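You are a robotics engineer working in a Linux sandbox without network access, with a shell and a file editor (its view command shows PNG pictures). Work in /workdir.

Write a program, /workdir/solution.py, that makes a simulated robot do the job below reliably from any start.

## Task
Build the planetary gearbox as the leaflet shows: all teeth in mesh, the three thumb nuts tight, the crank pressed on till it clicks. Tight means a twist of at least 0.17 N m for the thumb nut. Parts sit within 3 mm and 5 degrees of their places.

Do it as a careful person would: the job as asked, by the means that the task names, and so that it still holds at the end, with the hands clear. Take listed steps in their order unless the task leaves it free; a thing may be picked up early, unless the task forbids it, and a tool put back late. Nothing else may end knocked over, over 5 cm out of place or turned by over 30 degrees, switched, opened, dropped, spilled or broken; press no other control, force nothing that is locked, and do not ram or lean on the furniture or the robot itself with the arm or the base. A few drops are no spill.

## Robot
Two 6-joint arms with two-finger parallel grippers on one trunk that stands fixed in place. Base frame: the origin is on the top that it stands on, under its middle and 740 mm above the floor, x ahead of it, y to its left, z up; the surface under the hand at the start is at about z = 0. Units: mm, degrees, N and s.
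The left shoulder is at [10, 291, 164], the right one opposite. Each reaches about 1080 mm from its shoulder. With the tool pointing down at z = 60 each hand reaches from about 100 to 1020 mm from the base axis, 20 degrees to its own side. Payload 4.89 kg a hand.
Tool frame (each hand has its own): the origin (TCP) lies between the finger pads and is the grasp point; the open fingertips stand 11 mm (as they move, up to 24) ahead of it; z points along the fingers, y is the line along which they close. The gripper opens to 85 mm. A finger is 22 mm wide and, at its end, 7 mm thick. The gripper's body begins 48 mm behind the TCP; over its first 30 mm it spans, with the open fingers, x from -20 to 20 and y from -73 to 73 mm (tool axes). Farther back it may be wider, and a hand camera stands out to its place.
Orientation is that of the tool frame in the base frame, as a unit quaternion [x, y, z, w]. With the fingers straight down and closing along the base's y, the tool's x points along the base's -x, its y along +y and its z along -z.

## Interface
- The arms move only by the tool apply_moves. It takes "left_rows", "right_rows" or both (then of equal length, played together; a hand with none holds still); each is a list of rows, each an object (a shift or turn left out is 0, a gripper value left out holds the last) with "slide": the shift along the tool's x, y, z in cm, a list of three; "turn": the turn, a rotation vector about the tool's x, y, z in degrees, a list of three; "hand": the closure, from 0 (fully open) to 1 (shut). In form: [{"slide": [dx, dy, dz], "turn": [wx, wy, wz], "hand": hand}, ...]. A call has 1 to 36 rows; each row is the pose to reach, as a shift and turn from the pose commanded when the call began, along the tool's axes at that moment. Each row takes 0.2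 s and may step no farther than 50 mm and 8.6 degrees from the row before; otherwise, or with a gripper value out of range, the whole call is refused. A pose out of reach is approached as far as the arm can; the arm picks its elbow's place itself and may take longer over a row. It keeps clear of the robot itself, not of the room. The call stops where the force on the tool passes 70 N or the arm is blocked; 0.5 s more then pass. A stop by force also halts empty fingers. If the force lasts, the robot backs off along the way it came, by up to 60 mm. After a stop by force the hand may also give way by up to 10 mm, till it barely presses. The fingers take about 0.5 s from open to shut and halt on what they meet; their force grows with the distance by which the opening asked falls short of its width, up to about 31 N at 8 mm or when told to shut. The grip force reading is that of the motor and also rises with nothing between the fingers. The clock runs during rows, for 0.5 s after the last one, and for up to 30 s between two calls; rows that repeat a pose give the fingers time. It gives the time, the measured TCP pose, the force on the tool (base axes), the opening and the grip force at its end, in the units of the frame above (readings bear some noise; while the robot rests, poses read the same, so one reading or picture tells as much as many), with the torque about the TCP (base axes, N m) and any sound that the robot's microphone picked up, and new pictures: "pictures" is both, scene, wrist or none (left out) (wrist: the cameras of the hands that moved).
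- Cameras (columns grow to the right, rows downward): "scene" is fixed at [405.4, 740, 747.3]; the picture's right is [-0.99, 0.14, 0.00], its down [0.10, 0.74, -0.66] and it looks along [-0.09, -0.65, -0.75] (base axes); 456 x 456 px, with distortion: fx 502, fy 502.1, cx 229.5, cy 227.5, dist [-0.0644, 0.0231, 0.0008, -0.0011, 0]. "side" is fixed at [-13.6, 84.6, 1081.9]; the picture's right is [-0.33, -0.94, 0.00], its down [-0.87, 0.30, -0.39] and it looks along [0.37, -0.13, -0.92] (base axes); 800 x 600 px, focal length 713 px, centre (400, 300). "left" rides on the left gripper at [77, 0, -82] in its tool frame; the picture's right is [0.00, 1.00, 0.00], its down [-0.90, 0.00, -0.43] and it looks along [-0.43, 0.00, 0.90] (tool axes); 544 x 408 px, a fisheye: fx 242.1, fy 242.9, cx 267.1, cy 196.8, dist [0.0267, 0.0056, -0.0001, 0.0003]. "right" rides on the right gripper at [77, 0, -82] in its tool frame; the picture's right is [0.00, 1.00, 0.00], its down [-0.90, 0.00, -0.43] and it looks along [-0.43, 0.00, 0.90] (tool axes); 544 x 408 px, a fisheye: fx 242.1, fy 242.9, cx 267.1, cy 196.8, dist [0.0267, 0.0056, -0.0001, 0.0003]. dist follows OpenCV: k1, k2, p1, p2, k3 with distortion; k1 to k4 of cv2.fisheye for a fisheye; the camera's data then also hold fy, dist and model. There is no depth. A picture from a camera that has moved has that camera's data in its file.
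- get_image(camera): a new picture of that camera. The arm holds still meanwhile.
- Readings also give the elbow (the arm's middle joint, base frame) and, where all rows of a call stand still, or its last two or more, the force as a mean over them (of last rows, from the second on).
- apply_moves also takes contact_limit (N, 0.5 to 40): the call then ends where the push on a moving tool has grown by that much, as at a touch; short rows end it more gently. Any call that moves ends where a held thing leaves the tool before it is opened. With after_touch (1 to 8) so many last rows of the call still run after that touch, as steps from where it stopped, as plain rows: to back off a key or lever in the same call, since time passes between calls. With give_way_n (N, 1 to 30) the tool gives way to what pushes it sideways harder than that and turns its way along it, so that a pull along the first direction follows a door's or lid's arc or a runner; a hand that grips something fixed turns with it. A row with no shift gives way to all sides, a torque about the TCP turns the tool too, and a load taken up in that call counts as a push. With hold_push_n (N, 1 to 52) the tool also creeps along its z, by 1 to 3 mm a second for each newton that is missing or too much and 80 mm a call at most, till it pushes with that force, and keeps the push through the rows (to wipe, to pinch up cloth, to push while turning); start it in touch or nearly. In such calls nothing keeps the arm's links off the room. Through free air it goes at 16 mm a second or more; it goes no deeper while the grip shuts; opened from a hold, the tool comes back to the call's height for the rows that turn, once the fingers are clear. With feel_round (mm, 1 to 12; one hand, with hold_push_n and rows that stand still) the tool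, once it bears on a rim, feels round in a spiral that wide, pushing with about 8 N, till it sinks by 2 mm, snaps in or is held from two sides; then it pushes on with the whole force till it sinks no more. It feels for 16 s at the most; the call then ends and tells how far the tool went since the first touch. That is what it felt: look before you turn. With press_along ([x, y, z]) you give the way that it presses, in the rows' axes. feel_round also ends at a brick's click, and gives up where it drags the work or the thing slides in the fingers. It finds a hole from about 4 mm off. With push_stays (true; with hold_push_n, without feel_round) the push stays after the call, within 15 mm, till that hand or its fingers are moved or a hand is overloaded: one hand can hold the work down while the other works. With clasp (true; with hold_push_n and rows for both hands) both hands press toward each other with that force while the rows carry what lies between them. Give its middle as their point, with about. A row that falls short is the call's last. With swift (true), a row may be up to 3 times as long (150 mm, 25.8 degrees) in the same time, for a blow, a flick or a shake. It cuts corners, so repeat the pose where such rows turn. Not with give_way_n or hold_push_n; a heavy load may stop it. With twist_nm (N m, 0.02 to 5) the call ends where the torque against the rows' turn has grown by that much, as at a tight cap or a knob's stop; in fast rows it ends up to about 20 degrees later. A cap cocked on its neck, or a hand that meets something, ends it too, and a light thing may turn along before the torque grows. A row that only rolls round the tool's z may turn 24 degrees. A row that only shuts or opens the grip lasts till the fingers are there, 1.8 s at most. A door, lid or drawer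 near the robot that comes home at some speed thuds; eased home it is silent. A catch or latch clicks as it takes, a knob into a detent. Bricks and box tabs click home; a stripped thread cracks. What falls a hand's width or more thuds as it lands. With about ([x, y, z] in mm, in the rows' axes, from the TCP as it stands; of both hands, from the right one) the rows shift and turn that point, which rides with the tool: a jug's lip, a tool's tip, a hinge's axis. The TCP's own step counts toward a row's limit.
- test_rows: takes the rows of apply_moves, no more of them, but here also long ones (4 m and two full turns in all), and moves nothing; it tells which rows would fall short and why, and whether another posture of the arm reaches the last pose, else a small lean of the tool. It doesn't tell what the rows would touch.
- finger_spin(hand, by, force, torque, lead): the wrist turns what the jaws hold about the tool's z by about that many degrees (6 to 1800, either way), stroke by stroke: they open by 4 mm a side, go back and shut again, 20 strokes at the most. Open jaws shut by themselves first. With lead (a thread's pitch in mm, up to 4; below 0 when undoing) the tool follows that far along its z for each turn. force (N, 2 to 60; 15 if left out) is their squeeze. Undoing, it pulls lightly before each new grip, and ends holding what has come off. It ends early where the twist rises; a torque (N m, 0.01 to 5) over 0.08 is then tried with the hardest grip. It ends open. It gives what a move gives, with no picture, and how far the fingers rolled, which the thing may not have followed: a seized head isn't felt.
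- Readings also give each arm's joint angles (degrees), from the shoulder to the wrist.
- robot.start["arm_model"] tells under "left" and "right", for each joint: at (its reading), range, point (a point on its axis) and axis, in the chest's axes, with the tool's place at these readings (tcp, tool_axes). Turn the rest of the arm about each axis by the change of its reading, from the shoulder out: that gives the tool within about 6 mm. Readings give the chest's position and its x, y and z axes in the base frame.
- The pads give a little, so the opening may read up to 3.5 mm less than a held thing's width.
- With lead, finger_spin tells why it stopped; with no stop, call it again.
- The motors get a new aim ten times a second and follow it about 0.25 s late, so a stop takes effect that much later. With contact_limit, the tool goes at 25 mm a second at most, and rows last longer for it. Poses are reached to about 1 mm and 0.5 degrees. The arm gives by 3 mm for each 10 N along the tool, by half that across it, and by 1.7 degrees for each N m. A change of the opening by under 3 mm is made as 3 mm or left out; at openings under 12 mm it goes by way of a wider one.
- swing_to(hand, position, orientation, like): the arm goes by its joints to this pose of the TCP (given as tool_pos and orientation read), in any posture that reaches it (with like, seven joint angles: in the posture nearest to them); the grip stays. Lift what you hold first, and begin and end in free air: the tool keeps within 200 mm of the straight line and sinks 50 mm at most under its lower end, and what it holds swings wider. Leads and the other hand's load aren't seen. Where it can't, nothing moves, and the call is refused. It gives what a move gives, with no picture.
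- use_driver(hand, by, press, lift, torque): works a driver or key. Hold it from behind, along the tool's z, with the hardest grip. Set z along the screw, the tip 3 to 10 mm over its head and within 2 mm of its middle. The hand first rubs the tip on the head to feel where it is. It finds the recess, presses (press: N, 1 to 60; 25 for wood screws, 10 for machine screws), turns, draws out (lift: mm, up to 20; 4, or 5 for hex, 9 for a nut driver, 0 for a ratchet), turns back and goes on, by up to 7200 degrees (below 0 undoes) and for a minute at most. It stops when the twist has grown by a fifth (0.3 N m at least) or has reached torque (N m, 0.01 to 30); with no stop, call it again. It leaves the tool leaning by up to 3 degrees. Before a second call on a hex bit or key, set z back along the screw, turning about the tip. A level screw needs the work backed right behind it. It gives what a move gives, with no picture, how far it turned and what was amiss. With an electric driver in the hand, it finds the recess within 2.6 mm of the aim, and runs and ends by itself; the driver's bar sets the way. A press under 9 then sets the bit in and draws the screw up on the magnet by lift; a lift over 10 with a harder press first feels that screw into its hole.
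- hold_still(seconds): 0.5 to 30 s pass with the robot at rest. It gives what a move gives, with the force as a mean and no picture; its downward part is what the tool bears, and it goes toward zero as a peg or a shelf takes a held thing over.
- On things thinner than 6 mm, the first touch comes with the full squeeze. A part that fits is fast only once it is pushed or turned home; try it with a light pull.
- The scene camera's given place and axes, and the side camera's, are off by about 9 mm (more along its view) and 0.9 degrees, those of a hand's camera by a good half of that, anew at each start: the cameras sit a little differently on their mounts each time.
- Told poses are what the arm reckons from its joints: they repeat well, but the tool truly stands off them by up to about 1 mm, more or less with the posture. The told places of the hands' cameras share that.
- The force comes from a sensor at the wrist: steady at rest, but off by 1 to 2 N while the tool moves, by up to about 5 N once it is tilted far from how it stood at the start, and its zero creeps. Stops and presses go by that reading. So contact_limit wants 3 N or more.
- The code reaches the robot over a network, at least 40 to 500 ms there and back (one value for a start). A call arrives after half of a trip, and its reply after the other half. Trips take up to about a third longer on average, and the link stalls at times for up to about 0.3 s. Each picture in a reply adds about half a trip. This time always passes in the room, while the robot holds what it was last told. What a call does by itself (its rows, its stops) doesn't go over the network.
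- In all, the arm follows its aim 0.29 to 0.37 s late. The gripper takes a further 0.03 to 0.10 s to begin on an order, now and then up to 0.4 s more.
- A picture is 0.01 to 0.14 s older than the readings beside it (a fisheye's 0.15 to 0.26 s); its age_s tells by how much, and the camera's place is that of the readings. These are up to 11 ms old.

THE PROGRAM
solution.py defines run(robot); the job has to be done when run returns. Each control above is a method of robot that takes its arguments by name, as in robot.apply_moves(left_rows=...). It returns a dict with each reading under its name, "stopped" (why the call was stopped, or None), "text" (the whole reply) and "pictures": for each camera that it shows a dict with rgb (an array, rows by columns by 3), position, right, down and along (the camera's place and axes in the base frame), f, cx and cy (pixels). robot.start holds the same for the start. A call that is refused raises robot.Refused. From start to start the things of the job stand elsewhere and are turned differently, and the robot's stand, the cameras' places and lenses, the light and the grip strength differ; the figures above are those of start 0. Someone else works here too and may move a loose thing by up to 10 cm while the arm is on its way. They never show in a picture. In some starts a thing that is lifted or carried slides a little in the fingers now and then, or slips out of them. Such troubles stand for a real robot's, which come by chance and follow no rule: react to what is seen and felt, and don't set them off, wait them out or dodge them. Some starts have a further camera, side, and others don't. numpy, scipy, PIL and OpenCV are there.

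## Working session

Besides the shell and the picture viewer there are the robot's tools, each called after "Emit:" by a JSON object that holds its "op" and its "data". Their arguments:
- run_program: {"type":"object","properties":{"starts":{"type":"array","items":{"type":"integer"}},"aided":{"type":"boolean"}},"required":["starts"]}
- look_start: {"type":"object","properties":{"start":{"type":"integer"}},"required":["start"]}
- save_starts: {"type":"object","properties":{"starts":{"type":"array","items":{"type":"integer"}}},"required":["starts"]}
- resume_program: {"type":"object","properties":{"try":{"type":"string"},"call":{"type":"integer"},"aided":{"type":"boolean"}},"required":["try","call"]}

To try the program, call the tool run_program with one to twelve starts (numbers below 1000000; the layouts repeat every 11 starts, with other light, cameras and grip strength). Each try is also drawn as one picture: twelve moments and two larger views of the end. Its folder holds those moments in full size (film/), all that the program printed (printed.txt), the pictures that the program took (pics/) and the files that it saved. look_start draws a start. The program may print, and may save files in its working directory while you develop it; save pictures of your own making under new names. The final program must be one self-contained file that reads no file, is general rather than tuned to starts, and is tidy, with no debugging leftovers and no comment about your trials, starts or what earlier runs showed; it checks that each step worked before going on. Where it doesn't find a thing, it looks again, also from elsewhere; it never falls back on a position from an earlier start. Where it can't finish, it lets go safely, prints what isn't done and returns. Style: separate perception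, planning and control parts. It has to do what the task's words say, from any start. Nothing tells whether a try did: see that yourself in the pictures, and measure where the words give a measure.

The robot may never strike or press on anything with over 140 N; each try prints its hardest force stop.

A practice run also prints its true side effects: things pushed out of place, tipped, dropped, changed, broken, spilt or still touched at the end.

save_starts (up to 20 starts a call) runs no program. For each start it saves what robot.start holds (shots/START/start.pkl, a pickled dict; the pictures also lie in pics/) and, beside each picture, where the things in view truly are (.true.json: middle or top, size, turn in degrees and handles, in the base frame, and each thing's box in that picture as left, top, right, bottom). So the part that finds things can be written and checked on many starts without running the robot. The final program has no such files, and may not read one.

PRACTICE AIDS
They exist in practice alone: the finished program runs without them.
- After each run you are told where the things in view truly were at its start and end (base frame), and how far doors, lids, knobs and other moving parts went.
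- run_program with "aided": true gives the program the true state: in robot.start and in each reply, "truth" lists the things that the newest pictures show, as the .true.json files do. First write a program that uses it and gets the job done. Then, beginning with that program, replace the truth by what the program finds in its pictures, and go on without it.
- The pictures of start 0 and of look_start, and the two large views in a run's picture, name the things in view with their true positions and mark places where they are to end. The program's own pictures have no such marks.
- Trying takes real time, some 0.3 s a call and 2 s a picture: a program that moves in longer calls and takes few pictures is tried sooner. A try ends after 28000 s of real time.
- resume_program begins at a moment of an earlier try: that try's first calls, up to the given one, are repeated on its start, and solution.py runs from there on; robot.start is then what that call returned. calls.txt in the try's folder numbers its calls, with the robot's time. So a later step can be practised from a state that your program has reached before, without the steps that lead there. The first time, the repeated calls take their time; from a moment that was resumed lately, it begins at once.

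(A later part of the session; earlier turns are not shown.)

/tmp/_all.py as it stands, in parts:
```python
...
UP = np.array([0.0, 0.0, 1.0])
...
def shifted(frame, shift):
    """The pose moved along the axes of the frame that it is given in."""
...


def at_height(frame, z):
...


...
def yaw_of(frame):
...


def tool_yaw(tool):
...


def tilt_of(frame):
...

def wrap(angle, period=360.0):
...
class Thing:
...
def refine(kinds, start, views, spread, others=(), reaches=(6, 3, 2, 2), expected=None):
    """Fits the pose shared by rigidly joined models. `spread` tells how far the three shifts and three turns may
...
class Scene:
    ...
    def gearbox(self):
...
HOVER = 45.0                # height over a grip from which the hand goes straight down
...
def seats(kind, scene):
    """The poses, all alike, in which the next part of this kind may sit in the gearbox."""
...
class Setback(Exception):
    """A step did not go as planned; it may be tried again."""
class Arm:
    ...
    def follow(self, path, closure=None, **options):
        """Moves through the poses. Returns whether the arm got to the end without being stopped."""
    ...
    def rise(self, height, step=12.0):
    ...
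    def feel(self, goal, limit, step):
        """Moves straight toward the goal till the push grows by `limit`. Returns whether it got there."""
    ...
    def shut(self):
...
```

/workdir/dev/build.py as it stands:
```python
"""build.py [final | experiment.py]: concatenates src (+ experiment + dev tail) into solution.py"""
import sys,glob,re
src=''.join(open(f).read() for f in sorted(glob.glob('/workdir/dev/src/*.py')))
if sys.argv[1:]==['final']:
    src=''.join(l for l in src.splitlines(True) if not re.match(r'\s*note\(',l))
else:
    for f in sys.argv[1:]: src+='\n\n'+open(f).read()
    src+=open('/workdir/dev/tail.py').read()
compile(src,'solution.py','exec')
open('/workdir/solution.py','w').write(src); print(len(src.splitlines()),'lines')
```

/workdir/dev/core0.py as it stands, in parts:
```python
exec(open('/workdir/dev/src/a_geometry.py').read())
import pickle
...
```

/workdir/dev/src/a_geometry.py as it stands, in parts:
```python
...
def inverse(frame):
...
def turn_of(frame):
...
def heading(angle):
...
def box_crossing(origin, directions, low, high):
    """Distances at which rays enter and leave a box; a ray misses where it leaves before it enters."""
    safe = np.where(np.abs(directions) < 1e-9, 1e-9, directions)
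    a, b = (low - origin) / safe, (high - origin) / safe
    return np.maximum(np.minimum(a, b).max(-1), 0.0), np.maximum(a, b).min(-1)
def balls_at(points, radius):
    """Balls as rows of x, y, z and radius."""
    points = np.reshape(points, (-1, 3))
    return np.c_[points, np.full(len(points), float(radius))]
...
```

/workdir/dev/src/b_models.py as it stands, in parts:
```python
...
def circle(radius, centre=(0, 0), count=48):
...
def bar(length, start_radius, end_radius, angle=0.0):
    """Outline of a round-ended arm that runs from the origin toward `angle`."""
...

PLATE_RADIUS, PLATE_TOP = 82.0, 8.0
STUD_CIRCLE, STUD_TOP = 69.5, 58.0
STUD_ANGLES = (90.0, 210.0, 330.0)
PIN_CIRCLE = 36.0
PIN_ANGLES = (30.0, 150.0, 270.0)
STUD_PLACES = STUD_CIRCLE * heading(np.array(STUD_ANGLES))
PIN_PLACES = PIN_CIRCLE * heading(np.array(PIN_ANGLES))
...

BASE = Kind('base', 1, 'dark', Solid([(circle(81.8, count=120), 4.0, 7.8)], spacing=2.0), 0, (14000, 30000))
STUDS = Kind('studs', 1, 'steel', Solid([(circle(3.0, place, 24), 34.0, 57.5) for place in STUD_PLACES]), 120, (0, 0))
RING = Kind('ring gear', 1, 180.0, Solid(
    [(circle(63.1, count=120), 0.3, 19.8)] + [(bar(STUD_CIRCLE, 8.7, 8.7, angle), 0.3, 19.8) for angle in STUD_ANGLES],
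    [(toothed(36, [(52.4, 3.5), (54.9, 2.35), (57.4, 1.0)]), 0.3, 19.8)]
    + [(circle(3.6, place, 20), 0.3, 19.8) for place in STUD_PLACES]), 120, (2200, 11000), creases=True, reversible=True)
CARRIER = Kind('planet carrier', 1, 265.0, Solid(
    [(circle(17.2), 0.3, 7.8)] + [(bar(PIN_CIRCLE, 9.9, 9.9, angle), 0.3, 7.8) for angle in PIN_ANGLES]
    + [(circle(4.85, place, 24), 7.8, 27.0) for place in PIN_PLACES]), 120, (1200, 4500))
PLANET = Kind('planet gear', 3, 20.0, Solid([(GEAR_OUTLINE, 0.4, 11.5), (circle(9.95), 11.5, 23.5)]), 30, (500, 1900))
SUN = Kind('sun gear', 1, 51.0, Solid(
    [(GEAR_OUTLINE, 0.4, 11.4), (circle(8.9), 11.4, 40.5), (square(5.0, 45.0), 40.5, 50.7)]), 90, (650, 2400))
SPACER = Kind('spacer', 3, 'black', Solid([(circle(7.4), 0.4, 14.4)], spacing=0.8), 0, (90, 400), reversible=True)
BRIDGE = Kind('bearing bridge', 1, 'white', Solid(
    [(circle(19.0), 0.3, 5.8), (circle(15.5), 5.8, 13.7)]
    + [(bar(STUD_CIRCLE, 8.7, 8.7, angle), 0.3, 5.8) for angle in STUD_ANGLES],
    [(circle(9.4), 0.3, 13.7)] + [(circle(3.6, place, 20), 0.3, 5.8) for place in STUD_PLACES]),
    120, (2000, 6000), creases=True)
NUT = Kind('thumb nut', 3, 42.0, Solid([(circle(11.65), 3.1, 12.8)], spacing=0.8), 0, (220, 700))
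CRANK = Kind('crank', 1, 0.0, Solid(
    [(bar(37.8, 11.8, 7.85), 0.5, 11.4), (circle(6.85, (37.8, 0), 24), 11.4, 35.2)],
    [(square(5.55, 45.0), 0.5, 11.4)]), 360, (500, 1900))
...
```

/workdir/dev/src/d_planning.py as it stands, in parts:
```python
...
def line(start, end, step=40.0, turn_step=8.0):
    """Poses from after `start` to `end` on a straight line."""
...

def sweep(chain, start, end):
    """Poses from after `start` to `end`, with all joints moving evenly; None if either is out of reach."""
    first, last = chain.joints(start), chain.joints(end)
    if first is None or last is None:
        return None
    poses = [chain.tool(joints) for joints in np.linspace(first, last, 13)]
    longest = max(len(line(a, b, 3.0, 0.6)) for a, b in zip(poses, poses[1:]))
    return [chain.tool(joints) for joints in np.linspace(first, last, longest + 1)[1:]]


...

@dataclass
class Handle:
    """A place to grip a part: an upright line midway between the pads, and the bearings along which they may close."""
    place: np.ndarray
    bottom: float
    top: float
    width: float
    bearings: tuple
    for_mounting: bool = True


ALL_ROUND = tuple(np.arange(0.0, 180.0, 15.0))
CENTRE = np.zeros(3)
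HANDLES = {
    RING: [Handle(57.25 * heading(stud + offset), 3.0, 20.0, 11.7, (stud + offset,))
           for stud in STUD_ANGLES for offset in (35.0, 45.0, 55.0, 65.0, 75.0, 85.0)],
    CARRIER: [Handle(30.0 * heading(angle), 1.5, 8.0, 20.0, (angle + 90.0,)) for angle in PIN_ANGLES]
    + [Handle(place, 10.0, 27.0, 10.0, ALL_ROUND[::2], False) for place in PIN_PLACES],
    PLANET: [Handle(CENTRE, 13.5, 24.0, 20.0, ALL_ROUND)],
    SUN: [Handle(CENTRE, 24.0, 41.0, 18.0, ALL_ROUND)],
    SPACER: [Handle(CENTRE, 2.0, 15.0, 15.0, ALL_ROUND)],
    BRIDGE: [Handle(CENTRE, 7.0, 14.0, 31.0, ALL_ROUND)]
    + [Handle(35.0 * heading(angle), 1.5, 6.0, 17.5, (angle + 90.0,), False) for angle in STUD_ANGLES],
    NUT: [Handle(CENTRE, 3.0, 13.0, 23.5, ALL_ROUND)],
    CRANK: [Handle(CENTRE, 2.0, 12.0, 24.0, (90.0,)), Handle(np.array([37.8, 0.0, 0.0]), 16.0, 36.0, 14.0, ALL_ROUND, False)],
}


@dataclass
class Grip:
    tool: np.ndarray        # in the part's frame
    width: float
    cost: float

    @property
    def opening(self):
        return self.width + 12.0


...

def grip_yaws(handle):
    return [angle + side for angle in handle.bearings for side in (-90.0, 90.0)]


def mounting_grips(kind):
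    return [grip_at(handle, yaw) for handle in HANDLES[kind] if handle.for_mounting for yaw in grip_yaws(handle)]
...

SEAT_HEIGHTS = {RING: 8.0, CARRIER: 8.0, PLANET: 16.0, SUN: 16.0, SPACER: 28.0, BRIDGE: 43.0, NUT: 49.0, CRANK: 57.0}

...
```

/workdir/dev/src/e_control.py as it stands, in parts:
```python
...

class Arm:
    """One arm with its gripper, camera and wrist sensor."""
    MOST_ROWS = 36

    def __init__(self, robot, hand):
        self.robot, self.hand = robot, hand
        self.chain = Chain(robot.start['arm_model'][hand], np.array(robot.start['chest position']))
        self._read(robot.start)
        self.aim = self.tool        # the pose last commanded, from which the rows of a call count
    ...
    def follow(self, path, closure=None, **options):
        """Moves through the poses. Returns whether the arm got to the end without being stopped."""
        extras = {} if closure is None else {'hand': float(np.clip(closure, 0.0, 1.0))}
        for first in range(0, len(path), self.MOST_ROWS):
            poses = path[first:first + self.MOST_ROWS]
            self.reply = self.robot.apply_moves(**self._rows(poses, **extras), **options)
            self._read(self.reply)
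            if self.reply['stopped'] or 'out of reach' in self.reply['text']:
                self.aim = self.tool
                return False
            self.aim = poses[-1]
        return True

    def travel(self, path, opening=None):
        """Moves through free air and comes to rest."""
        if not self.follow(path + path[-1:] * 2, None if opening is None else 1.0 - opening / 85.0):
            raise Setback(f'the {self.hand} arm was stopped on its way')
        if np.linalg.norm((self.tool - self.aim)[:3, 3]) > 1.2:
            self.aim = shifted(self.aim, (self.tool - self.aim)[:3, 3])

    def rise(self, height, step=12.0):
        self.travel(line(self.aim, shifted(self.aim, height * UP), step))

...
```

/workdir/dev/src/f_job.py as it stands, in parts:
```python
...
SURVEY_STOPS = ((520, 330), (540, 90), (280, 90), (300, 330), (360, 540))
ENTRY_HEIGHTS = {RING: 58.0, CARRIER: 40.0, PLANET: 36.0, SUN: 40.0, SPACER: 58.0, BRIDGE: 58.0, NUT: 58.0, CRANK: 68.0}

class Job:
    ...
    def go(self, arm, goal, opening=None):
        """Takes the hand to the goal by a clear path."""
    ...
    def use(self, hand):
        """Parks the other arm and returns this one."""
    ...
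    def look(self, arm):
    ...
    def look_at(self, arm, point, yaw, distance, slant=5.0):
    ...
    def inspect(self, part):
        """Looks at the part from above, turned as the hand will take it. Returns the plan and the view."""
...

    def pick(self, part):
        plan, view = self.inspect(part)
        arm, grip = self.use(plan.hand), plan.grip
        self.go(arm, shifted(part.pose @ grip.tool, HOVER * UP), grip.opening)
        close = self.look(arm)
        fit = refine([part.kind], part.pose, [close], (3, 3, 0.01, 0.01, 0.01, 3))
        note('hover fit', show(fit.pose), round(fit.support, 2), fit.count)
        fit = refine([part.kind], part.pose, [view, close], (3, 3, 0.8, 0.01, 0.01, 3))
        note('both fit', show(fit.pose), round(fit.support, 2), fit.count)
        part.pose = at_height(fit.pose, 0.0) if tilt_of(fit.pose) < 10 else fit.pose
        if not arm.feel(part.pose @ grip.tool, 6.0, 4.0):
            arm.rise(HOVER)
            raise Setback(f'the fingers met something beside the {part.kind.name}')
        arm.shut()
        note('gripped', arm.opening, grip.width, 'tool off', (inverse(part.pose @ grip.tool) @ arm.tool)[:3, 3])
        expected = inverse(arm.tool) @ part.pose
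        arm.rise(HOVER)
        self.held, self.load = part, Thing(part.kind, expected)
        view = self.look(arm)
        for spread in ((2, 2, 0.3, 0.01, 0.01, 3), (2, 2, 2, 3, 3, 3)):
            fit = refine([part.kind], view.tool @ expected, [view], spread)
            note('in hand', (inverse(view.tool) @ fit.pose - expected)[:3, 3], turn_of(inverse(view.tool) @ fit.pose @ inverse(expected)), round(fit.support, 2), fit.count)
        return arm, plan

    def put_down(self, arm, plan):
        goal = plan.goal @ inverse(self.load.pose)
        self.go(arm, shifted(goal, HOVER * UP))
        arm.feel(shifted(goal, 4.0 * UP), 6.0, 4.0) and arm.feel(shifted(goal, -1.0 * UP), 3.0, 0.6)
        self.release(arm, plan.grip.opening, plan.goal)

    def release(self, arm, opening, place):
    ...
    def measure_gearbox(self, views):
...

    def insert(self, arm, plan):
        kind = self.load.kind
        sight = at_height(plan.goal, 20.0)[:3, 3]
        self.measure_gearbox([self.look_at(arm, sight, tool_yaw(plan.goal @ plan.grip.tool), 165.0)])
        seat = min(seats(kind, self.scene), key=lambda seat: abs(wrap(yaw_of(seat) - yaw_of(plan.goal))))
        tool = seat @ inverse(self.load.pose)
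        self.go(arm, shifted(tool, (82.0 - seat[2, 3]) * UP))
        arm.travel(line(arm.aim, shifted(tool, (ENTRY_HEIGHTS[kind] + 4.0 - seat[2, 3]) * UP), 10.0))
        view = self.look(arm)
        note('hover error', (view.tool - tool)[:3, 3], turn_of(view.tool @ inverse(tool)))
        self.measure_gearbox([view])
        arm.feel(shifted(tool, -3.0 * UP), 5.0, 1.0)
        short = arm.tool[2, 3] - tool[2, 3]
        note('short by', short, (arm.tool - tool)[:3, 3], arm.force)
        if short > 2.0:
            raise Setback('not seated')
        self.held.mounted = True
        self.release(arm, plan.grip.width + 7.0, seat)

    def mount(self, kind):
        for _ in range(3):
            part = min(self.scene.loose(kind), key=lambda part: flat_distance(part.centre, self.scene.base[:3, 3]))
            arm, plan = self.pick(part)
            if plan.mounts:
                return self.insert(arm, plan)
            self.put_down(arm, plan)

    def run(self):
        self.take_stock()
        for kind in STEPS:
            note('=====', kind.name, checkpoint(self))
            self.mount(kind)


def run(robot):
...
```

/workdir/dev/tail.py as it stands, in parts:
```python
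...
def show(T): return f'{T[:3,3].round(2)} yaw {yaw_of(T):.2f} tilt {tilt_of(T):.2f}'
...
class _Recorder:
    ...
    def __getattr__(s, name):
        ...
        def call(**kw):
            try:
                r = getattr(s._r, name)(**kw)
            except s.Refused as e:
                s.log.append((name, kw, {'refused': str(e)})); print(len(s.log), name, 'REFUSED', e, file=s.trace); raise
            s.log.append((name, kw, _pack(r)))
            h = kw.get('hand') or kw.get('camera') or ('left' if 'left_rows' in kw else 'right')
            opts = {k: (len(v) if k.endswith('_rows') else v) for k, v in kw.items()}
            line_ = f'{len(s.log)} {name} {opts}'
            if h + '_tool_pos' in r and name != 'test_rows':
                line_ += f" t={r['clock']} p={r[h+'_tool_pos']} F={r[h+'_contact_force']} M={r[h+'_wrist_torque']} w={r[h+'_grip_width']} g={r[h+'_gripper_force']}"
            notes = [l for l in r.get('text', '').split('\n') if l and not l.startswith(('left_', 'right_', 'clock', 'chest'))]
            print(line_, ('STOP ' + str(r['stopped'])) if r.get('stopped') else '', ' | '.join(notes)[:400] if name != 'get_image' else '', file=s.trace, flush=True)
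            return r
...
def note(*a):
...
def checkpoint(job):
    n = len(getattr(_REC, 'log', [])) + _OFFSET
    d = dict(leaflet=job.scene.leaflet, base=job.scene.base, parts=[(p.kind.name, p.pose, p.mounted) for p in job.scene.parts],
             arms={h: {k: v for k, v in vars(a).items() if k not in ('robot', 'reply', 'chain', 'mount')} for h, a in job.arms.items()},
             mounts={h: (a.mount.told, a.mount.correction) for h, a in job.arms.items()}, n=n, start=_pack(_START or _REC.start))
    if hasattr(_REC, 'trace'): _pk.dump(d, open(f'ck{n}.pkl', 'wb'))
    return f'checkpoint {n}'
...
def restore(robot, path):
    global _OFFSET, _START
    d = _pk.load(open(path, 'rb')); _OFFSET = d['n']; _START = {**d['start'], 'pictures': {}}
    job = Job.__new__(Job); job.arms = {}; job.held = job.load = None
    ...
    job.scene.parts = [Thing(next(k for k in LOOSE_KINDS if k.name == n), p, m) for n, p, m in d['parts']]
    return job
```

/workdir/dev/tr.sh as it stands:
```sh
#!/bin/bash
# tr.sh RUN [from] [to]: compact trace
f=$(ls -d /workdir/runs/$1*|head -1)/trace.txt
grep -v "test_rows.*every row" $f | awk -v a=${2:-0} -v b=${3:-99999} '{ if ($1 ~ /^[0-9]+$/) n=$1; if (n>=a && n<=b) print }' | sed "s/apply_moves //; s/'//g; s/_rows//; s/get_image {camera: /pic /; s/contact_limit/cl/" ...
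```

```bash
cd /workdir; python -c "
import json,glob
f=sorted(glob.glob('shots/0/pics/*.true.json'))[0]
d=json.load(open(f))
print([k for k in d])
for t in d['things']: print(t)
" | cut -c1-300; cat dev/x/touch.py; cat dev/dims2.py; ls runs/008_start6 runs/008_start6/film; W=260 dev/tr.sh 008 60 100 | tail -40
```

```text
['time_s', 'things']
{'name': 'gearbox base', 'centre': [270.0, -40.0, 29.0], 'size': [164.0, 164.0, 58.0], 'yaw': -129.0, 'tilt': 0, 'foot_top_z': [0.0, 58.0], 'box': [114, -90, 245, 25]}
{'name': 'ring gear', 'centre': [228.0, 211.0, 10.0], 'size': [138.0, 140.0, 20.0], 'yaw': -87.0, 'tilt': 0, 'foot_top_z': [0.0, 20.0], 'box': [303, -89, 423, -4]}
{'name': 'planet carrier', 'centre': [278.0, 391.0, 14.0], 'size': [82.0, 74.0, 28.0], 'yaw': 121.0, 'tilt': 0, 'foot_top_z': [0.0, 28.0], 'box': [410, -50, 489, 28]}
{'name': 'planet gear', 'centre': [364.0, 120.0, 12.0], 'size': [41.0, 41.0, 24.0], 'yaw': 125.0, 'tilt': 0, 'foot_top_z': [0.0, 24.0], 'box': [279, -3, 310, 26]}
{'name': 'planet gear', 'centre': [458.0, -52.0, 12.0], 'size': [41.0, 41.0, 24.0], 'yaw': 120.0, 'tilt': 0, 'foot_top_z': [0.0, 24.0], 'box': [163, 62, 194, 92]}
{'name': 'planet gear', 'centre': [425.0, 222.0, 12.0], 'size': [41.0, 41.0, 24.0], 'yaw': -76.0, 'tilt': 0, 'foot_top_z': [0.0, 24.0], 'box': [346, 40, 378, 71]}
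{'name': 'sun gear', 'centre': [483.0, 331.0, 26.0], 'size': [41.0, 41.0, 52.0], 'yaw': 122.0, 'tilt': 0, 'foot_top_z': [0.0, 52.0], 'box': [405, 86, 439, 117]}
{'name': 'spacer', 'centre': [277.0, -308.0, 8.0], 'size': [15.0, 14.0, 15.0], 'yaw': -152.0, 'tilt': 0, 'foot_top_z': [0.0, 15.0], 'box': [41, -3, 61, 18]}
{'name': 'spacer', 'centre': [439.0, -453.0, 8.0], 'size': [15.0, 14.0, 15.0], 'yaw': -97.0, 'tilt': 0, 'foot_top_z': [0.0, 15.0], 'box': [9, 98, 21, 111]}
{'name': 'spacer', 'centre': [230.0, -285.0, 8.0], 'size': [15.0, 14.0, 15.0], 'yaw': -114.0, 'tilt': 0, 'foot_top_z': [0.0, 15.0], 'box': [50, -31, 72, -8]}
{'name': 'bearing bridge', 'centre': [374.0, -323.0, 7.0], 'size': [137.0, 121.0, 14.0], 'yaw': 96.0, 'tilt': 0, 'foot_top_z': [0.0, 14.0], 'box': [24, 7, 99, 102]}
{'name': 'thumb nut', 'centre': [457.0, 53.0, 7.0], 'size': [24.0, 23.0, 13.0], 'yaw': 112.0, 'tilt': 0, 'foot_top_z': [0.0, 13.0], 'box': [238, 63, 256, 80]}
{'name': 'thumb nut', 'centre': [235.0, -406.0, 7.0], 'size': [24.0, 23.0, 13.0], 'yaw': 118.0, 'tilt': 0, 'foot_top_z': [0.0, 13.0], 'box': [19, -3, 29, 12]}
{'name': 'thumb nut', 'centre': [453.0, -155.0, 7.0], 'size': [24.0, 23.0, 13.0], 'yaw': -26.0, 'tilt': 0, 'foot_top_z': [0.0, 13.0], 'box': [111, 74, 129, 92]}
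{'name': 'crank', 'centre': [197.0, -214.0, 10.0], 'size': [58.0, 24.0, 36.0], 'yaw': -153.0, 'tilt': 90, 'foot_top_z': [-5.0, 25.0], 'box': [62, -63, 109, -20]}
{'name': 'gearbox leaflet', 'centre': [624.0, -52.0, 133.0], 'size': [420.0, 193.0, 265.0], 'yaw': -86.0, 'tilt': 0, 'foot_top_z': [0.0, 265.0], 'box': [5, 113, 366, 350]}
def run(robot):
    job=restore(robot,'/workdir/runs/008_start6/ck66.pkl'); sc=job.scene
    def touch(arm,name,p,top,yaw=0):
        T=tool_down((p[0],p[1],top+24+5),yaw)
        job.go(arm,at_height(T,max(top+24+15,100)),0.); arm.travel(line(arm.aim,T,15))
        arm.feel(shifted(T,-12*UP),3.0,0.4); r=robot.hold_still(seconds=0.6); arm._read(r)
        print(name,arm.tool[:3,3],arm.force,'top',round(arm.tool[2,3]+0.3*arm.force[2]-24.1,2)); arm.rise(60)
    a=job.use('left'); B=sc.base; P=lambda k:sc.loose(k)[0].pose
    touch(a,'table',B[:3,3]+(0,105,0),0)
    touch(a,'plate',transform(B,50*heading(30.)),9)
    touch(a,'pin',B[:3,3],40)
    touch(a,'stud',transform(B,STUD_PLACES[0]),58)
    touch(a,'ring',transform(P(RING),58*heading(30.)),20)
    touch(a,'table',transform(P(RING),(0,0,0)),0)
    touch(a,'carrier plate',transform(P(CARRIER),(0,0,0)),8)
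    touch(a,'carrier pin',transform(P(CARRIER),PIN_PLACES[0]),28)
    p=sc.loose(PLANET)[1].pose[:3,3]
    touch(a,'planet hub',p,24); touch(a,'planet gear',p+(0,21,0),12);  touch(a,'table',p+(0,41,0),0)
    a=job.use('right')
    touch(a,'bridge hub',P(BRIDGE)[:3,3],14); touch(a,'bridge arm',transform(P(BRIDGE),45*heading(90.)),6); touch(a,'table',transform(P(BRIDGE),50*heading(30.)),0)
    touch(a,'plate',transform(B,50*heading(30.)),9); touch(a,'table',B[:3,3]+(105,0,0),0)
from dims import *
L=pickle.load(open('../runs/006_start6/log.pkl','rb'))
def tag(t,h=None,side=True): return [p for p in L if p['tag'].split()[0]==t and (h is None or p['hand']==h) and (side or 'side' not in p['tag'])]
def hub(c,yaw,d): return (*(np.array(c)+d*heading(yaw+90.)[:2]),yaw)
def cyl2(p): return [(circle(p['R'],count=120 if p['R']>40 else 48),0,p['h'])],[]
def crank(p): return [(bar(p['L'],p['a'],p['b']),0,p['h']),(circle(p['k'],(p['L2'],0),24),p['h'],p['H'])],[(circle(p['sq']*2**.5,count=4),0,p['h'])]
A=[('ring',ring,dict(R=63.5,h=20,L=70,lug=8.5,r0=52,w0=3.6,w1=2.4,r1=57.5,w2=1.0),180,tag('ring'),hub((329,190),-91,-7.5)),
('carrier',carrier,dict(hub=18,h=6,L=36,w=10,pin=5,H=28),265,tag('carrier'),hub((543,327),-92,9)),
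('planet',planet,dict(G,hub=10,H=24),20,tag('planet'),(490,408,177)),
('sun',sun,dict(G,hub=8.5,h2=40,H=52,sq=5.5,sa=0.),50,tag('sun'),(139,118,171)),
('baseL',cyl,dict(R=82,h=4),'black',tag('base','left',False),upright(276,0,3))]
ims=solve(A,True,np.zeros(6))
cr=upright(245,-285,0,-121)@pose((0,0,12),(90,0,0))@pose((0,0,0),(0,0,-6.7))@pose((-17,0,-18))
B=[('baseR',cyl,dict(R=82,h=4),'black',tag('base','right',False),upright(269,7,3)),
('spacer',cyl,dict(R=7.2,h=15),'black',tag('spacer'),(429,-234,0)),
('nut',cyl,dict(R=11.7,h=10),42,tag('nut'),upright(313,-169,3)),
('crank',crank,dict(L=38,a=12,b=8,h=12,k=7,L2=38,H=36,sq=5.5),0,tag('crank'),cr)]
ims+=solve(B,True,np.zeros(6))
vis.save('a',vis.tile(ims,6))
runs/008_start6:
calls.txt
ck66.pkl
ck91.pkl
film
film.png
pics
printed.txt
rec.pkl
solution.py
trace.txt

runs/008_start6/film:
00_0s.png
01_22s.png
02_35s.png
03_55s.png
04_66s.png
05_87s.png
06_98s.png
07_123s.png
08_143s.png
09_172s.png
10_200s.png
11_229s.png
   # plan ring gear left True part [322.48 189.43  -1.49] yaw 28.61 tilt 0.00 pick yaw -6 tilt 0 goal [275.31   0.69   8.  ] yaw 41.30 tilt 0.00 tilt 0
73 {left: 5} t=150.5 p=[328.8, 246.1, 71.3] F=[0.1, 0.3, -0.4] M=[-0.04, 0.02, 0.01] w=23.9 g=0.2  left joints allow a turn about the tools z of: [170.0, -170.0]
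74 pic left}  
   # hover fit [323.13 189.34  -1.49] yaw 28.66 tilt 0.00 0.88 1197
   # both fit [322.74 189.44  -1.09] yaw 28.61 tilt 0.00 0.84 2561
75 {left: 11, cl: 6.0} t=155.2 p=[328.9, 246.0, 27.4] F=[-0.2, 0.2, 0.0] M=[-0.04, -0.03, 0.03] w=23.9 g=0.1  left joints allow a turn about the tools z of: [170.0, -170.0]
76 {left: 1} t=156.7 p=[328.9, 246.0, 27.4] F=[-0.6, -0.1, 0.5] M=[0.05, -0.11, 0.01] w=12.0 g=42.8  left joints allow a turn about the tools z of: [170.0, -170.0]
   # gripped 12.0 11.7 tool off [ 0.17 -0.36 -0.04]
77 {left: 6} t=158.9 p=[329.0, 246.0, 72.9] F=[-0.5, 0.2, -1.0] M=[0.0, -0.05, 0.0] w=12.0 g=43.1  left joints allow a turn about the tools z of: [170.0, -170.0]
78 pic left}  
   # in hand [-0.63 -0.43  0.62] [ 0.   -0.   -0.34] 0.78 722
   # in hand [-0.83 -0.65  0.98] [ 0.25 -0.19 -0.27] 0.78 724
80 {left: 12} t=162.8 p=[352.0, 167.5, 104.2] F=[0.1, 0.8, 0.2] M=[-0.13, 0.02, 0.0] w=0.0 g=33.9 STOP stopped in row 5 (left hand): the held thing left the tool; the commanded pose is now the measured one left joints allow a turn about the tools z of: [190.0,
82 {left: 9} t=166.3 p=[332.3, -24.6, 102.9] F=[0.0, 0.8, 0.1] M=[-0.12, 0.01, 0.01] w=0.0 g=34.3  left joints allow a turn about the tools z of: [190.0, -150.0]
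83 pic left}  
   # base [275.    -1.52   1.25] yaw 41.05 tilt 0.01 0.76 265 moved [-0.32 -2.2   0.04]
85 {left: 7} t=170.0 p=[268.6, 55.2, 109.2] F=[0.3, 0.3, -0.2] M=[-0.05, 0.05, 0.02] w=0.0 g=34.5  left joints allow a turn about the tools z of: [220.0, -120.0]
86 {left: 5} t=172.2 p=[268.6, 54.9, 89.3] F=[-0.2, 0.7, 0.3] M=[-0.09, -0.03, 0.04] w=0.0 g=34.0  left joints allow a turn about the tools z of: [220.0, -120.0]
87 pic left}  
   # hover error [-0.39  0.27 54.04] [ 0.14 -0.02 -0.06]
   # base [274.98  -1.52   0.13] yaw 40.66 tilt 0.01 1.0 242 moved [-0.02 -0.    0.13]
88 {left: 36, cl: 5.0} t=181.3 p=[268.8, 54.8, 53.5] F=[-0.2, 0.1, -0.3] M=[-0.02, -0.03, 0.02] w=0.0 g=34.2  left joints allow a turn about the tools z of: [220.0, -120.0]
89 {left: 21, cl: 5.0} t=186.6 p=[269.1, 54.9, 34.2] F=[-0.1, 0.3, 1.0] M=[-0.06, -0.02, 0.01] w=0.0 g=34.1 STOP stopped in row 21 (left hand): the force on the tool changed by as much as was asked; the commanded pose now lies on the rows line, as far along as
   # short by -1.2010189425158302 [ 0.27 -0.14 -1.2 ] [-0.1  0.3  1. ]
90 {left: 1} t=188.1 p=[269.1, 54.9, 34.5] F=[0.1, 0.7, 1.7] M=[-0.1, 0.06, 0.0] w=18.7 g=0.1  left joints allow a turn about the tools z of: [220.0, -120.0]
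91 {left: 9} t=191.0 p=[268.4, 55.0, 110.4] F=[-0.1, 0.7, -1.0] M=[-0.11, -0.01, 0.0] w=18.7 g=0.0  left joints allow a turn about the tools z of: [220.0, -120.0]
   # ===== planet carrier checkpoint 91
   # plan planet carrier left True part [551.48 324.06  -0.16] yaw 28.14 tilt 0.00 pick yaw -2 tilt 0 goal [274.98  -1.52   8.  ] yaw 40.66 tilt 0.00 tilt 0
93 {left: 29} t=199.5 p=[613.1, 323.4, 88.1] F=[0.1, 0.1, 0.1] M=[0.0, 0.02, 0.01] w=18.7 g=0.0  left joints allow a turn about the tools z of: [170.0, -180.0]
94 pic left}  
   # top fit [551.98 325.48  -0.53] yaw 28.46 tilt 0.00 0.96 302
   # plan planet carrier left True part [551.98 325.48  -0.53] yaw 28.46 tilt 0.00 pick yaw -2 tilt 0 goal [274.98  -1.52   8.  ] yaw 40.66 tilt 0.00 tilt 0
96 {left: 5} t=203.2 p=[522.3, 325.6, 70.6] F=[0.2, 0.5, -0.2] M=[-0.06, 0.05, 0.0] w=32.0 g=0.0  left joints allow a turn about the tools z of: [160.0, -180.0]
97 pic left}  
   # hover fit [551.87 325.54  -0.53] yaw 28.67 tilt 0.00 0.87 154
   # both fit [552.04 325.5   -0.82] yaw 28.50 tilt 0.00 0.91 450
98 {left: 12, cl: 6.0} t=207.6 p=[522.1, 325.7, 25.9] F=[0.0, 0.4, 0.2] M=[-0.07, 0.01, 0.02] w=32.0 g=0.0  left joints allow a turn about the tools z of: [160.0, -180.0]
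99 {left: 1} t=209.0 p=[522.0, 325.7, 25.9] F=[-0.1, 0.8, 0.4] M=[-0.12, 0.01, 0.02] w=20.0 g=43.3  left joints allow a turn about the tools z of: [160.0, -180.0]
   # gripped 20.0 20.0 tool off [ 0.04 -0.59 -0.17]
100 {left: 6} t=211.2 p=[522.2, 325.3, 71.0] F=[-0.6, 0.2, -0.5] M=[-0.02, -0.08, -0.01] w=20.0 g=43.2  left joints allow a turn about the tools z of: [160.0, -180.0]
```

```bash
cd /workdir; python - <<'EOF'
import re
def sub(path, a, b, count=1):
    s=open(path).read()
    assert a in s, (path, a)
    open(path,'w').write(s.replace(a,b,count))
m='dev/src/b_models.py'
sub(m,"PLATE_RADIUS, PLATE_TOP = 82.0, 8.0\nSTUD_CIRCLE, STUD_TOP = 69.5, 58.0\n","STUD_CIRCLE = 69.5\n")
sub(m,"(circle(81.8, count=120), 4.0, 7.8)","(circle(81.8, count=120), 4.0, 8.8)")
sub(m,"""    [(circle(19.0), 0.3, 5.8), (circle(15.5), 5.8, 13.7)]
    + [(bar(STUD_CIRCLE, 8.7, 8.7, angle), 0.3, 5.8) for angle in STUD_ANGLES],
    [(circle(9.4), 0.3, 13.7)] + [(circle(3.6, place, 20), 0.3, 5.8) for place in STUD_PLACES]),""",
"""    [(circle(19.0), 0.3, 4.8), (circle(15.5), 4.8, 13.7)]
    + [(bar(STUD_CIRCLE, 8.7, 8.7, angle), 0.3, 4.8) for angle in STUD_ANGLES],
    [(circle(9.4), 0.3, 13.7)] + [(circle(3.6, place, 20), 0.3, 4.8) for place in STUD_PLACES]),""")
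g='dev/src/a_geometry.py'
sub(g,"np.maximum(a, b).min(-1)\ndef balls_at","np.maximum(a, b).min(-1)\n\n\ndef balls_at")
s=open(g).read().rstrip('\n')+'\n'; open(g,'w').write(s)
p='dev/src/d_planning.py'
s=open(p).read()
a=s.index("@dataclass\nclass Handle"); b=s.index("@dataclass\nclass Grip")
s=s[:a]+'''@dataclass
class Handle:
    """A place to grip a part: an upright line midway between the pads, and the yaws that the tool may have there."""
    place: np.ndarray
    bottom: float
    top: float
    width: float
    yaws: tuple
    for_mounting: bool = True


ALL_ROUND = tuple(np.arange(0.0, 360.0, 15.0))
CENTRE = np.zeros(3)
HANDLES = {
    RING: [Handle(57.25 * heading(stud + offset), 3.0, 20.0, 12.0, (stud + offset - 90.0, stud + offset + 90.0))
           for stud in STUD_ANGLES for offset in (35.0, 45.0, 55.0, 65.0, 75.0, 85.0)],
    CARRIER: [Handle(30.0 * heading(angle), 1.5, 8.0, 20.0, (angle,)) for angle in PIN_ANGLES]
    + [Handle(30.0 * heading(angle), 1.5, 8.0, 20.0, (angle + 180.0,), False) for angle in PIN_ANGLES]
    + [Handle(place, 10.0, 27.0, 10.0, ALL_ROUND[::2], False) for place in PIN_PLACES],
    PLANET: [Handle(CENTRE, 13.5, 24.0, 20.0, ALL_ROUND)],
    SUN: [Handle(CENTRE, 25.0, 41.0, 18.0, ALL_ROUND)],
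    SPACER: [Handle(CENTRE, 2.0, 15.0, 15.0, ALL_ROUND)],
    BRIDGE: [Handle(CENTRE, 6.5, 14.0, 31.0, ALL_ROUND)]
    + [Handle(35.0 * heading(angle), 1.5, 5.0, 17.5, (angle, angle + 180.0), False) for angle in STUD_ANGLES],
    NUT: [Handle(CENTRE, 3.0, 13.0, 23.5, ALL_ROUND)],
    CRANK: [Handle(CENTRE, 2.0, 12.0, 24.0, (0.0, 180.0)),
            Handle(np.array([37.8, 0.0, 0.0]), 16.0, 36.0, 14.0, ALL_ROUND, False)],
}


'''+s[b:]
s=s.replace('''def grip_yaws(handle):
    return [angle + side for angle in handle.bearings for side in (-90.0, 90.0)]


''','').replace("grip_yaws(handle)","handle.yaws")
s=s.replace("SEAT_HEIGHTS = {RING: 8.0, CARRIER: 8.0, PLANET: 16.0, SUN: 16.0, SPACER: 28.0, BRIDGE: 43.0, NUT: 49.0, CRANK: 57.0}",
"SEAT_HEIGHTS = {RING: 10.0, CARRIER: 10.0, PLANET: 18.0, SUN: 18.0, SPACER: 30.0, BRIDGE: 45.0, NUT: 50.0, CRANK: 59.0}")
s=s.replace('''    tool: np.ndarray        # in the part's frame
    width: float
    cost: float
''','''    tool: np.ndarray        # in the part's frame
    width: float
    cost: float
''')
open(p,'w').write(s)

e='dev/src/e_control.py'
sub(e,'''class Arm:''','''class Slip(Setback):
    """The part has left the fingers."""


class Arm:''')
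sub(e,'''            if self.reply['stopped'] or 'out of reach' in self.reply['text']:
                self.aim = self.tool
                return False
            self.aim = poses[-1]
        return True
''','''            if self.reply['stopped'] or 'out of reach' in self.reply['text']:
                self._halt(poses)
                return False
            self.aim = poses[-1]
        return True

    def _halt(self, poses):
        """Notes the pose that stays commanded after a call has ended early."""
        if "row's line" in self.reply['text']:
            self.aim = nearest_on_path([self.aim, *poses], self.tool)
        else:
            self.aim = self.tool
        if 'left the tool' in self.reply['text']:
            raise Slip(f'a part slipped out of the {self.hand} hand')
''')
sub(p,'''def sweep(chain''','''def nearest_on_path(path, tool):
    poses = path[:1] + [step for a, b in zip(path, path[1:]) for step in line(a, b, 0.1, 0.1)]
    return min(poses, key=lambda step: np.linalg.norm((step - tool)[:3, 3]) + np.linalg.norm(turn_of(step @ inverse(tool))))


def sweep(chain''')
EOF
grep -n "PLATE_\|STUD_TOP" dev/src/*.py; grep -h "STOP" runs/00[89]*/trace.txt | sed 's/.*STOP//' | sed 's/[0-9]\+/N/g' | sort | uniq -c | cut -c1-420
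sed -i 's/| cut -c1/| sed -E "s\/ ?(left|right) joints allow a turn about the tools z of: \\[[^]]*\\]\/\/g; s\/the force on the tool changed by as much as was asked; the commanded pose now lies on the rows line, as far along as the tool got\/TOUCH\/; s\/stopped in row\/row\/" | cut -c1/' dev/tr.sh; cat dev/tr.sh; W=200 dev/tr.sh 008 88 90
```

```text
     11  stopped in row N (left hand): the force on the tool changed by as much as was asked; the commanded pose now lies on the row's line, as far along as the tool got left joints allow a turn about the tool's z of: [N.N, -N.N] | stopped in row N (left hand): the force on the tool changed by as much as was asked; the commanded pose now lies on the row's line, as far along as the tool got
      1  stopped in row N (left hand): the held thing left the tool; the commanded pose is now the measured one left joints allow a turn about the tool's z of: [N.N, -N.N] | stopped in row N (left hand): the held thing left the tool; the commanded pose is now the measured one
      5  stopped in row N (right hand): the force on the tool changed by as much as was asked; the commanded pose now lies on the row's line, as far along as the tool got right joints allow a turn about the tool's z of: [N.N, -N.N] | stopped in row N (right hand): the force on the tool changed by as much as was asked; the commanded pose now lies on the row's line, as far along as the tool got
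#!/bin/bash
# tr.sh RUN [from] [to]: compact trace
f=$(ls -d /workdir/runs/$1*|head -1)/trace.txt
grep -v "test_rows.*every row" $f | awk -v a=${2:-0} -v b=${3:-99999} '{ if ($1 ~ /^[0-9]+$/) n=$1; if (n>=a && n<=b) print }' | sed "s/apply_moves //; s/'//g; s/_rows//; s/get_image {camera: /pic /; s/contact_limit/cl/" | sed -E "s/ ?(left|right) joints allow a turn about the tools z of: \[[^]]*\]//g; s/the force on the tool changed by as much as was asked; the commanded pose now lies on the rows line, as far along as the tool got/TOUCH/; s/stopped in row/row/" | cut -c1-${W:-230}
88 {left: 36, cl: 5.0} t=181.3 p=[268.8, 54.8, 53.5] F=[-0.2, 0.1, -0.3] M=[-0.02, -0.03, 0.02] w=0.0 g=34.2 
89 {left: 21, cl: 5.0} t=186.6 p=[269.1, 54.9, 34.2] F=[-0.1, 0.3, 1.0] M=[-0.06, -0.02, 0.01] w=0.0 g=34.1 STOP row 21 (left hand): TOUCH | stopped in row 21 (left hand): the force on the tool change
   # short by -1.2010189425158302 [ 0.27 -0.14 -1.2 ] [-0.1  0.3  1. ]
90 {left: 1} t=188.1 p=[269.1, 54.9, 34.5] F=[0.1, 0.7, 1.7] M=[-0.1, 0.06, 0.0] w=18.7 g=0.1 
```

```bash
cd /workdir; python - <<'EOF'
f='dev/src/f_job.py'
s=open(f).read()
a=s.index("    def pick(self, part):"); b=s.index("    def put_down")
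s=s[:a]+'''    def pick(self, part):
        plan, view = self.inspect(part)
        arm, grip = self.use(plan.hand), plan.grip
        self.go(arm, shifted(part.pose @ grip.tool, HOVER * UP), grip.opening)
        close = self.look(arm)
        fit = refine([part.kind], part.pose, [view, close], (3, 3, 0.8, 0.01, 0.01, 3))
        note('both fit', show(fit.pose), round(fit.support, 2), fit.count)
        part.pose = at_height(fit.pose, 0.0) if tilt_of(fit.pose) < 10 else fit.pose
        if not arm.feel(part.pose @ grip.tool, 6.0, 4.0):
            arm.rise(HOVER)
            raise Setback(f'the fingers met something beside the {part.kind.name}')
        arm.shut()
        view = self.look(arm)
        in_tool = inverse(view.tool) @ part.pose
        note('gripped', arm.opening, grip.width, 'part off', (in_tool - inverse(grip.tool))[:3, 3], turn_of(in_tool @ grip.tool))
        in_tool = shifted(in_tool, (0.0, -(in_tool @ grip.tool)[1, 3], 0.0))
        self.held, self.load = part, Thing(part.kind, in_tool)
        self.check_load(view)
        arm.rise(HOVER)
        self.check_load(self.look(arm))
        return arm, plan

    def check_load(self, view):
        expected = self.load.pose
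        for spread in ((2, 2, 0.2, 0.01, 0.01, 3), (2, 2, 2, 3, 3, 3)):
            fit = refine([self.load.kind], view.tool @ expected, [view], spread, self.scene.gearbox())
            note('in hand', (inverse(view.tool) @ fit.pose - expected)[:3, 3], turn_of(inverse(view.tool) @ fit.pose @ inverse(expected)), round(fit.support, 2), fit.count)

'''+s[b:]
a=s.index("    def insert(self"); b=s.index("    def mount(self")
s=s[:a]+'''    def insert(self, arm, plan):
        kind = self.load.kind
        sight = at_height(plan.goal, max(20.0, plan.goal[2, 3]))[:3, 3]
        top = self.look_at(arm, sight, tool_yaw(plan.goal @ plan.grip.tool), 165.0)
        self.measure_gearbox([top])
        seat = min(seats(kind, self.scene), key=lambda seat: abs(wrap(yaw_of(seat) - yaw_of(plan.goal))))
        tool = seat @ inverse(self.load.pose)
        self.go(arm, shifted(tool, (82.0 - seat[2, 3]) * UP))
        view = self.look(arm)
        self.check_load(view)
        self.measure_gearbox([top, view])
        seat = min(seats(kind, self.scene), key=lambda seat: abs(wrap(yaw_of(seat) - yaw_of(plan.goal))))
        tool = seat @ inverse(self.load.pose)
        arm.feel(shifted(tool, (ENTRY_HEIGHTS[kind] + 3.0 - seat[2, 3]) * UP), 5.0, 4.0)
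        note('hover error', (arm.tool - tool)[:3, 3], turn_of(arm.tool @ inverse(tool)))
        arm.feel(shifted(tool, -3.0 * UP), 5.0, 1.0)
        short = arm.tool[2, 3] - tool[2, 3]
        note('short by', short, 'at', short + seat[2, 3], (arm.tool - tool)[:3, 3], arm.force)
        if kind in (NUT, CRANK):
            note(checkpoint(self))
            raise Setback('stop here')
        if short > 2.0:
            arm.follow([arm.aim] * 3, hold_push_n=8.0, feel_round=2.0)
            arm.aim = arm.tool
            note('after feel', arm.tool[2, 3] - tool[2, 3], (arm.tool - tool)[:3, 3], turn_of(arm.tool @ inverse(tool)), arm.force)
            arm.feel(at_height(arm.aim, tool[2, 3] - 3.0), 5.0, 1.0)
            short = arm.tool[2, 3] - tool[2, 3]
            note('short by', short, 'at', short + seat[2, 3], (arm.tool - tool)[:3, 3], arm.force)
        if short > 2.0:
            raise Setback('not seated')
        self.held.mounted = True
        self.release(arm, plan.grip.width + 7.0, seat)

'''+s[b:]
s=s.replace("ENTRY_HEIGHTS = {RING: 58.0, CARRIER: 40.0, PLANET: 36.0, SUN: 40.0, SPACER: 58.0, BRIDGE: 58.0, NUT: 58.0, CRANK: 68.0}",
"ENTRY_HEIGHTS = {RING: 58.0, CARRIER: 40.0, PLANET: 38.0, SUN: 40.0, SPACER: 58.0, BRIDGE: 59.0, NUT: 58.0, CRANK: 70.0}")
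open(f,'w').write(s)
t='dev/tail.py'
s=open(t).read()
s=s.replace("n=n, start=","n=n, held=None if job.held is None else (job.scene.parts.index(job.held), job.load.pose), start=")
s=s.replace("    return job\n","    if d.get('held'): job.held = job.scene.parts[d['held'][0]]; job.load = Thing(job.held.kind, d['held'][1])\n    return job\n")
s=s.replace("if l and not l.startswith(","if l and l != r.get('stopped') and 'joints allow' not in l and not l.startswith(")
open(t,'w').write(s)
EOF
python dev/build.py
```

```text
1545 lines
```

Emit:
{"op": "run_program", "data": {"starts": [0]}}

```text
start 0: the program ran to its end; ended at 637 s after 359 calls; force stops 0; side effects: gb nut1 is still touched; picture: runs/010_start0/film.png
truly, at the start (base frame, mm): gearbox base middle [270.0, -40.0, 29.0], turned -129.0 degrees; ring gear middle [228.0, 211.0, 10.0], turned -87.0 degrees; planet carrier middle [278.0, 391.0, 14.0], turned 121.0 degrees; planet gear middle [364.0, 120.0, 12.0], turned 125.0 degrees; planet gear middle [458.0, -52.0, 12.0], turned 120.0 degrees; planet gear middle [425.0, 222.0, 12.0], turned -76.0 degrees; sun gear middle [483.0, 331.0, 26.0], turned 122.0 degrees; spacer middle [277.0, -308.0, 8.0], turned -152.0 degrees; spacer middle [439.0, -453.0, 8.0], turned -97.0 degrees; spacer middle [230.0, -285.0, 8.0], turned -114.0 degrees; bearing bridge middle [374.0, -323.0, 7.0], turned 96.0 degrees; thumb nut middle [457.0, 53.0, 7.0], turned 112.0 degrees; thumb nut middle [235.0, -406.0, 7.0], turned 118.0 degrees; thumb nut middle [453.0, -155.0, 7.0], turned -26.0 degrees; crank middle [197.0, -214.0, 10.0], turned -153.0 degrees; gearbox leaflet middle [624.0, -52.0, 133.0], turned -86.0 degrees
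truly, at the end (base frame, mm): gearbox base middle [270.0, -40.0, 29.0], turned -129.0 degrees; ring gear middle [276.0, -44.0, 20.0], turned -129.0 degrees; planet carrier middle [264.0, -34.0, 24.0], turned -131.0 degrees; planet gear middle [244.0, -17.0, 30.0], turned 112.0 degrees; planet gear middle [264.0, -76.0, 30.0], turned 113.0 degrees; planet gear middle [305.0, -28.0, 30.0], turned -66.0 degrees; sun gear middle [271.0, -40.0, 44.0], turned 120.0 degrees; spacer middle [206.0, -65.0, 38.0], turned -155.0 degrees; spacer middle [325.0, -83.0, 38.0], turned -94.0 degrees; spacer middle [281.0, 28.0, 38.0], turned -116.0 degrees; bearing bridge middle [254.0, -46.0, 52.0], turned 110.0 degrees; thumb nut middle [284.0, 28.0, 65.0], turned 110.0 degrees; thumb nut middle [235.0, -406.0, 7.0], turned 118.0 degrees; thumb nut middle [453.0, -155.0, 7.0], turned -26.0 degrees; crank middle [197.0, -214.0, 10.0], turned -153.0 degrees; gearbox leaflet middle [624.0, -52.0, 133.0], turned -86.0 degrees
Traceback (most recent call last):
  File "solution.py", line 1521, in run
    _main(_REC)
    ~~~~~^^^^^^
  File "solution.py", line 1480, in run
    Job(robot).run()
    ~~~~~~~~~~~~~~^^
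  File "solution.py", line 1476, in run
    self.mount(kind)
    ~~~~~~~~~~^^^^^^
  File "solution.py", line 1469, in mount
    return self.insert(arm, plan)
           ~~~~~~~~~~~^^^^^^^^^^^
  File "solution.py", line 1451, in insert
    raise Setback('stop here')
<run_path>.Setback: stop here

calls 359 real 424 cpu 127
```

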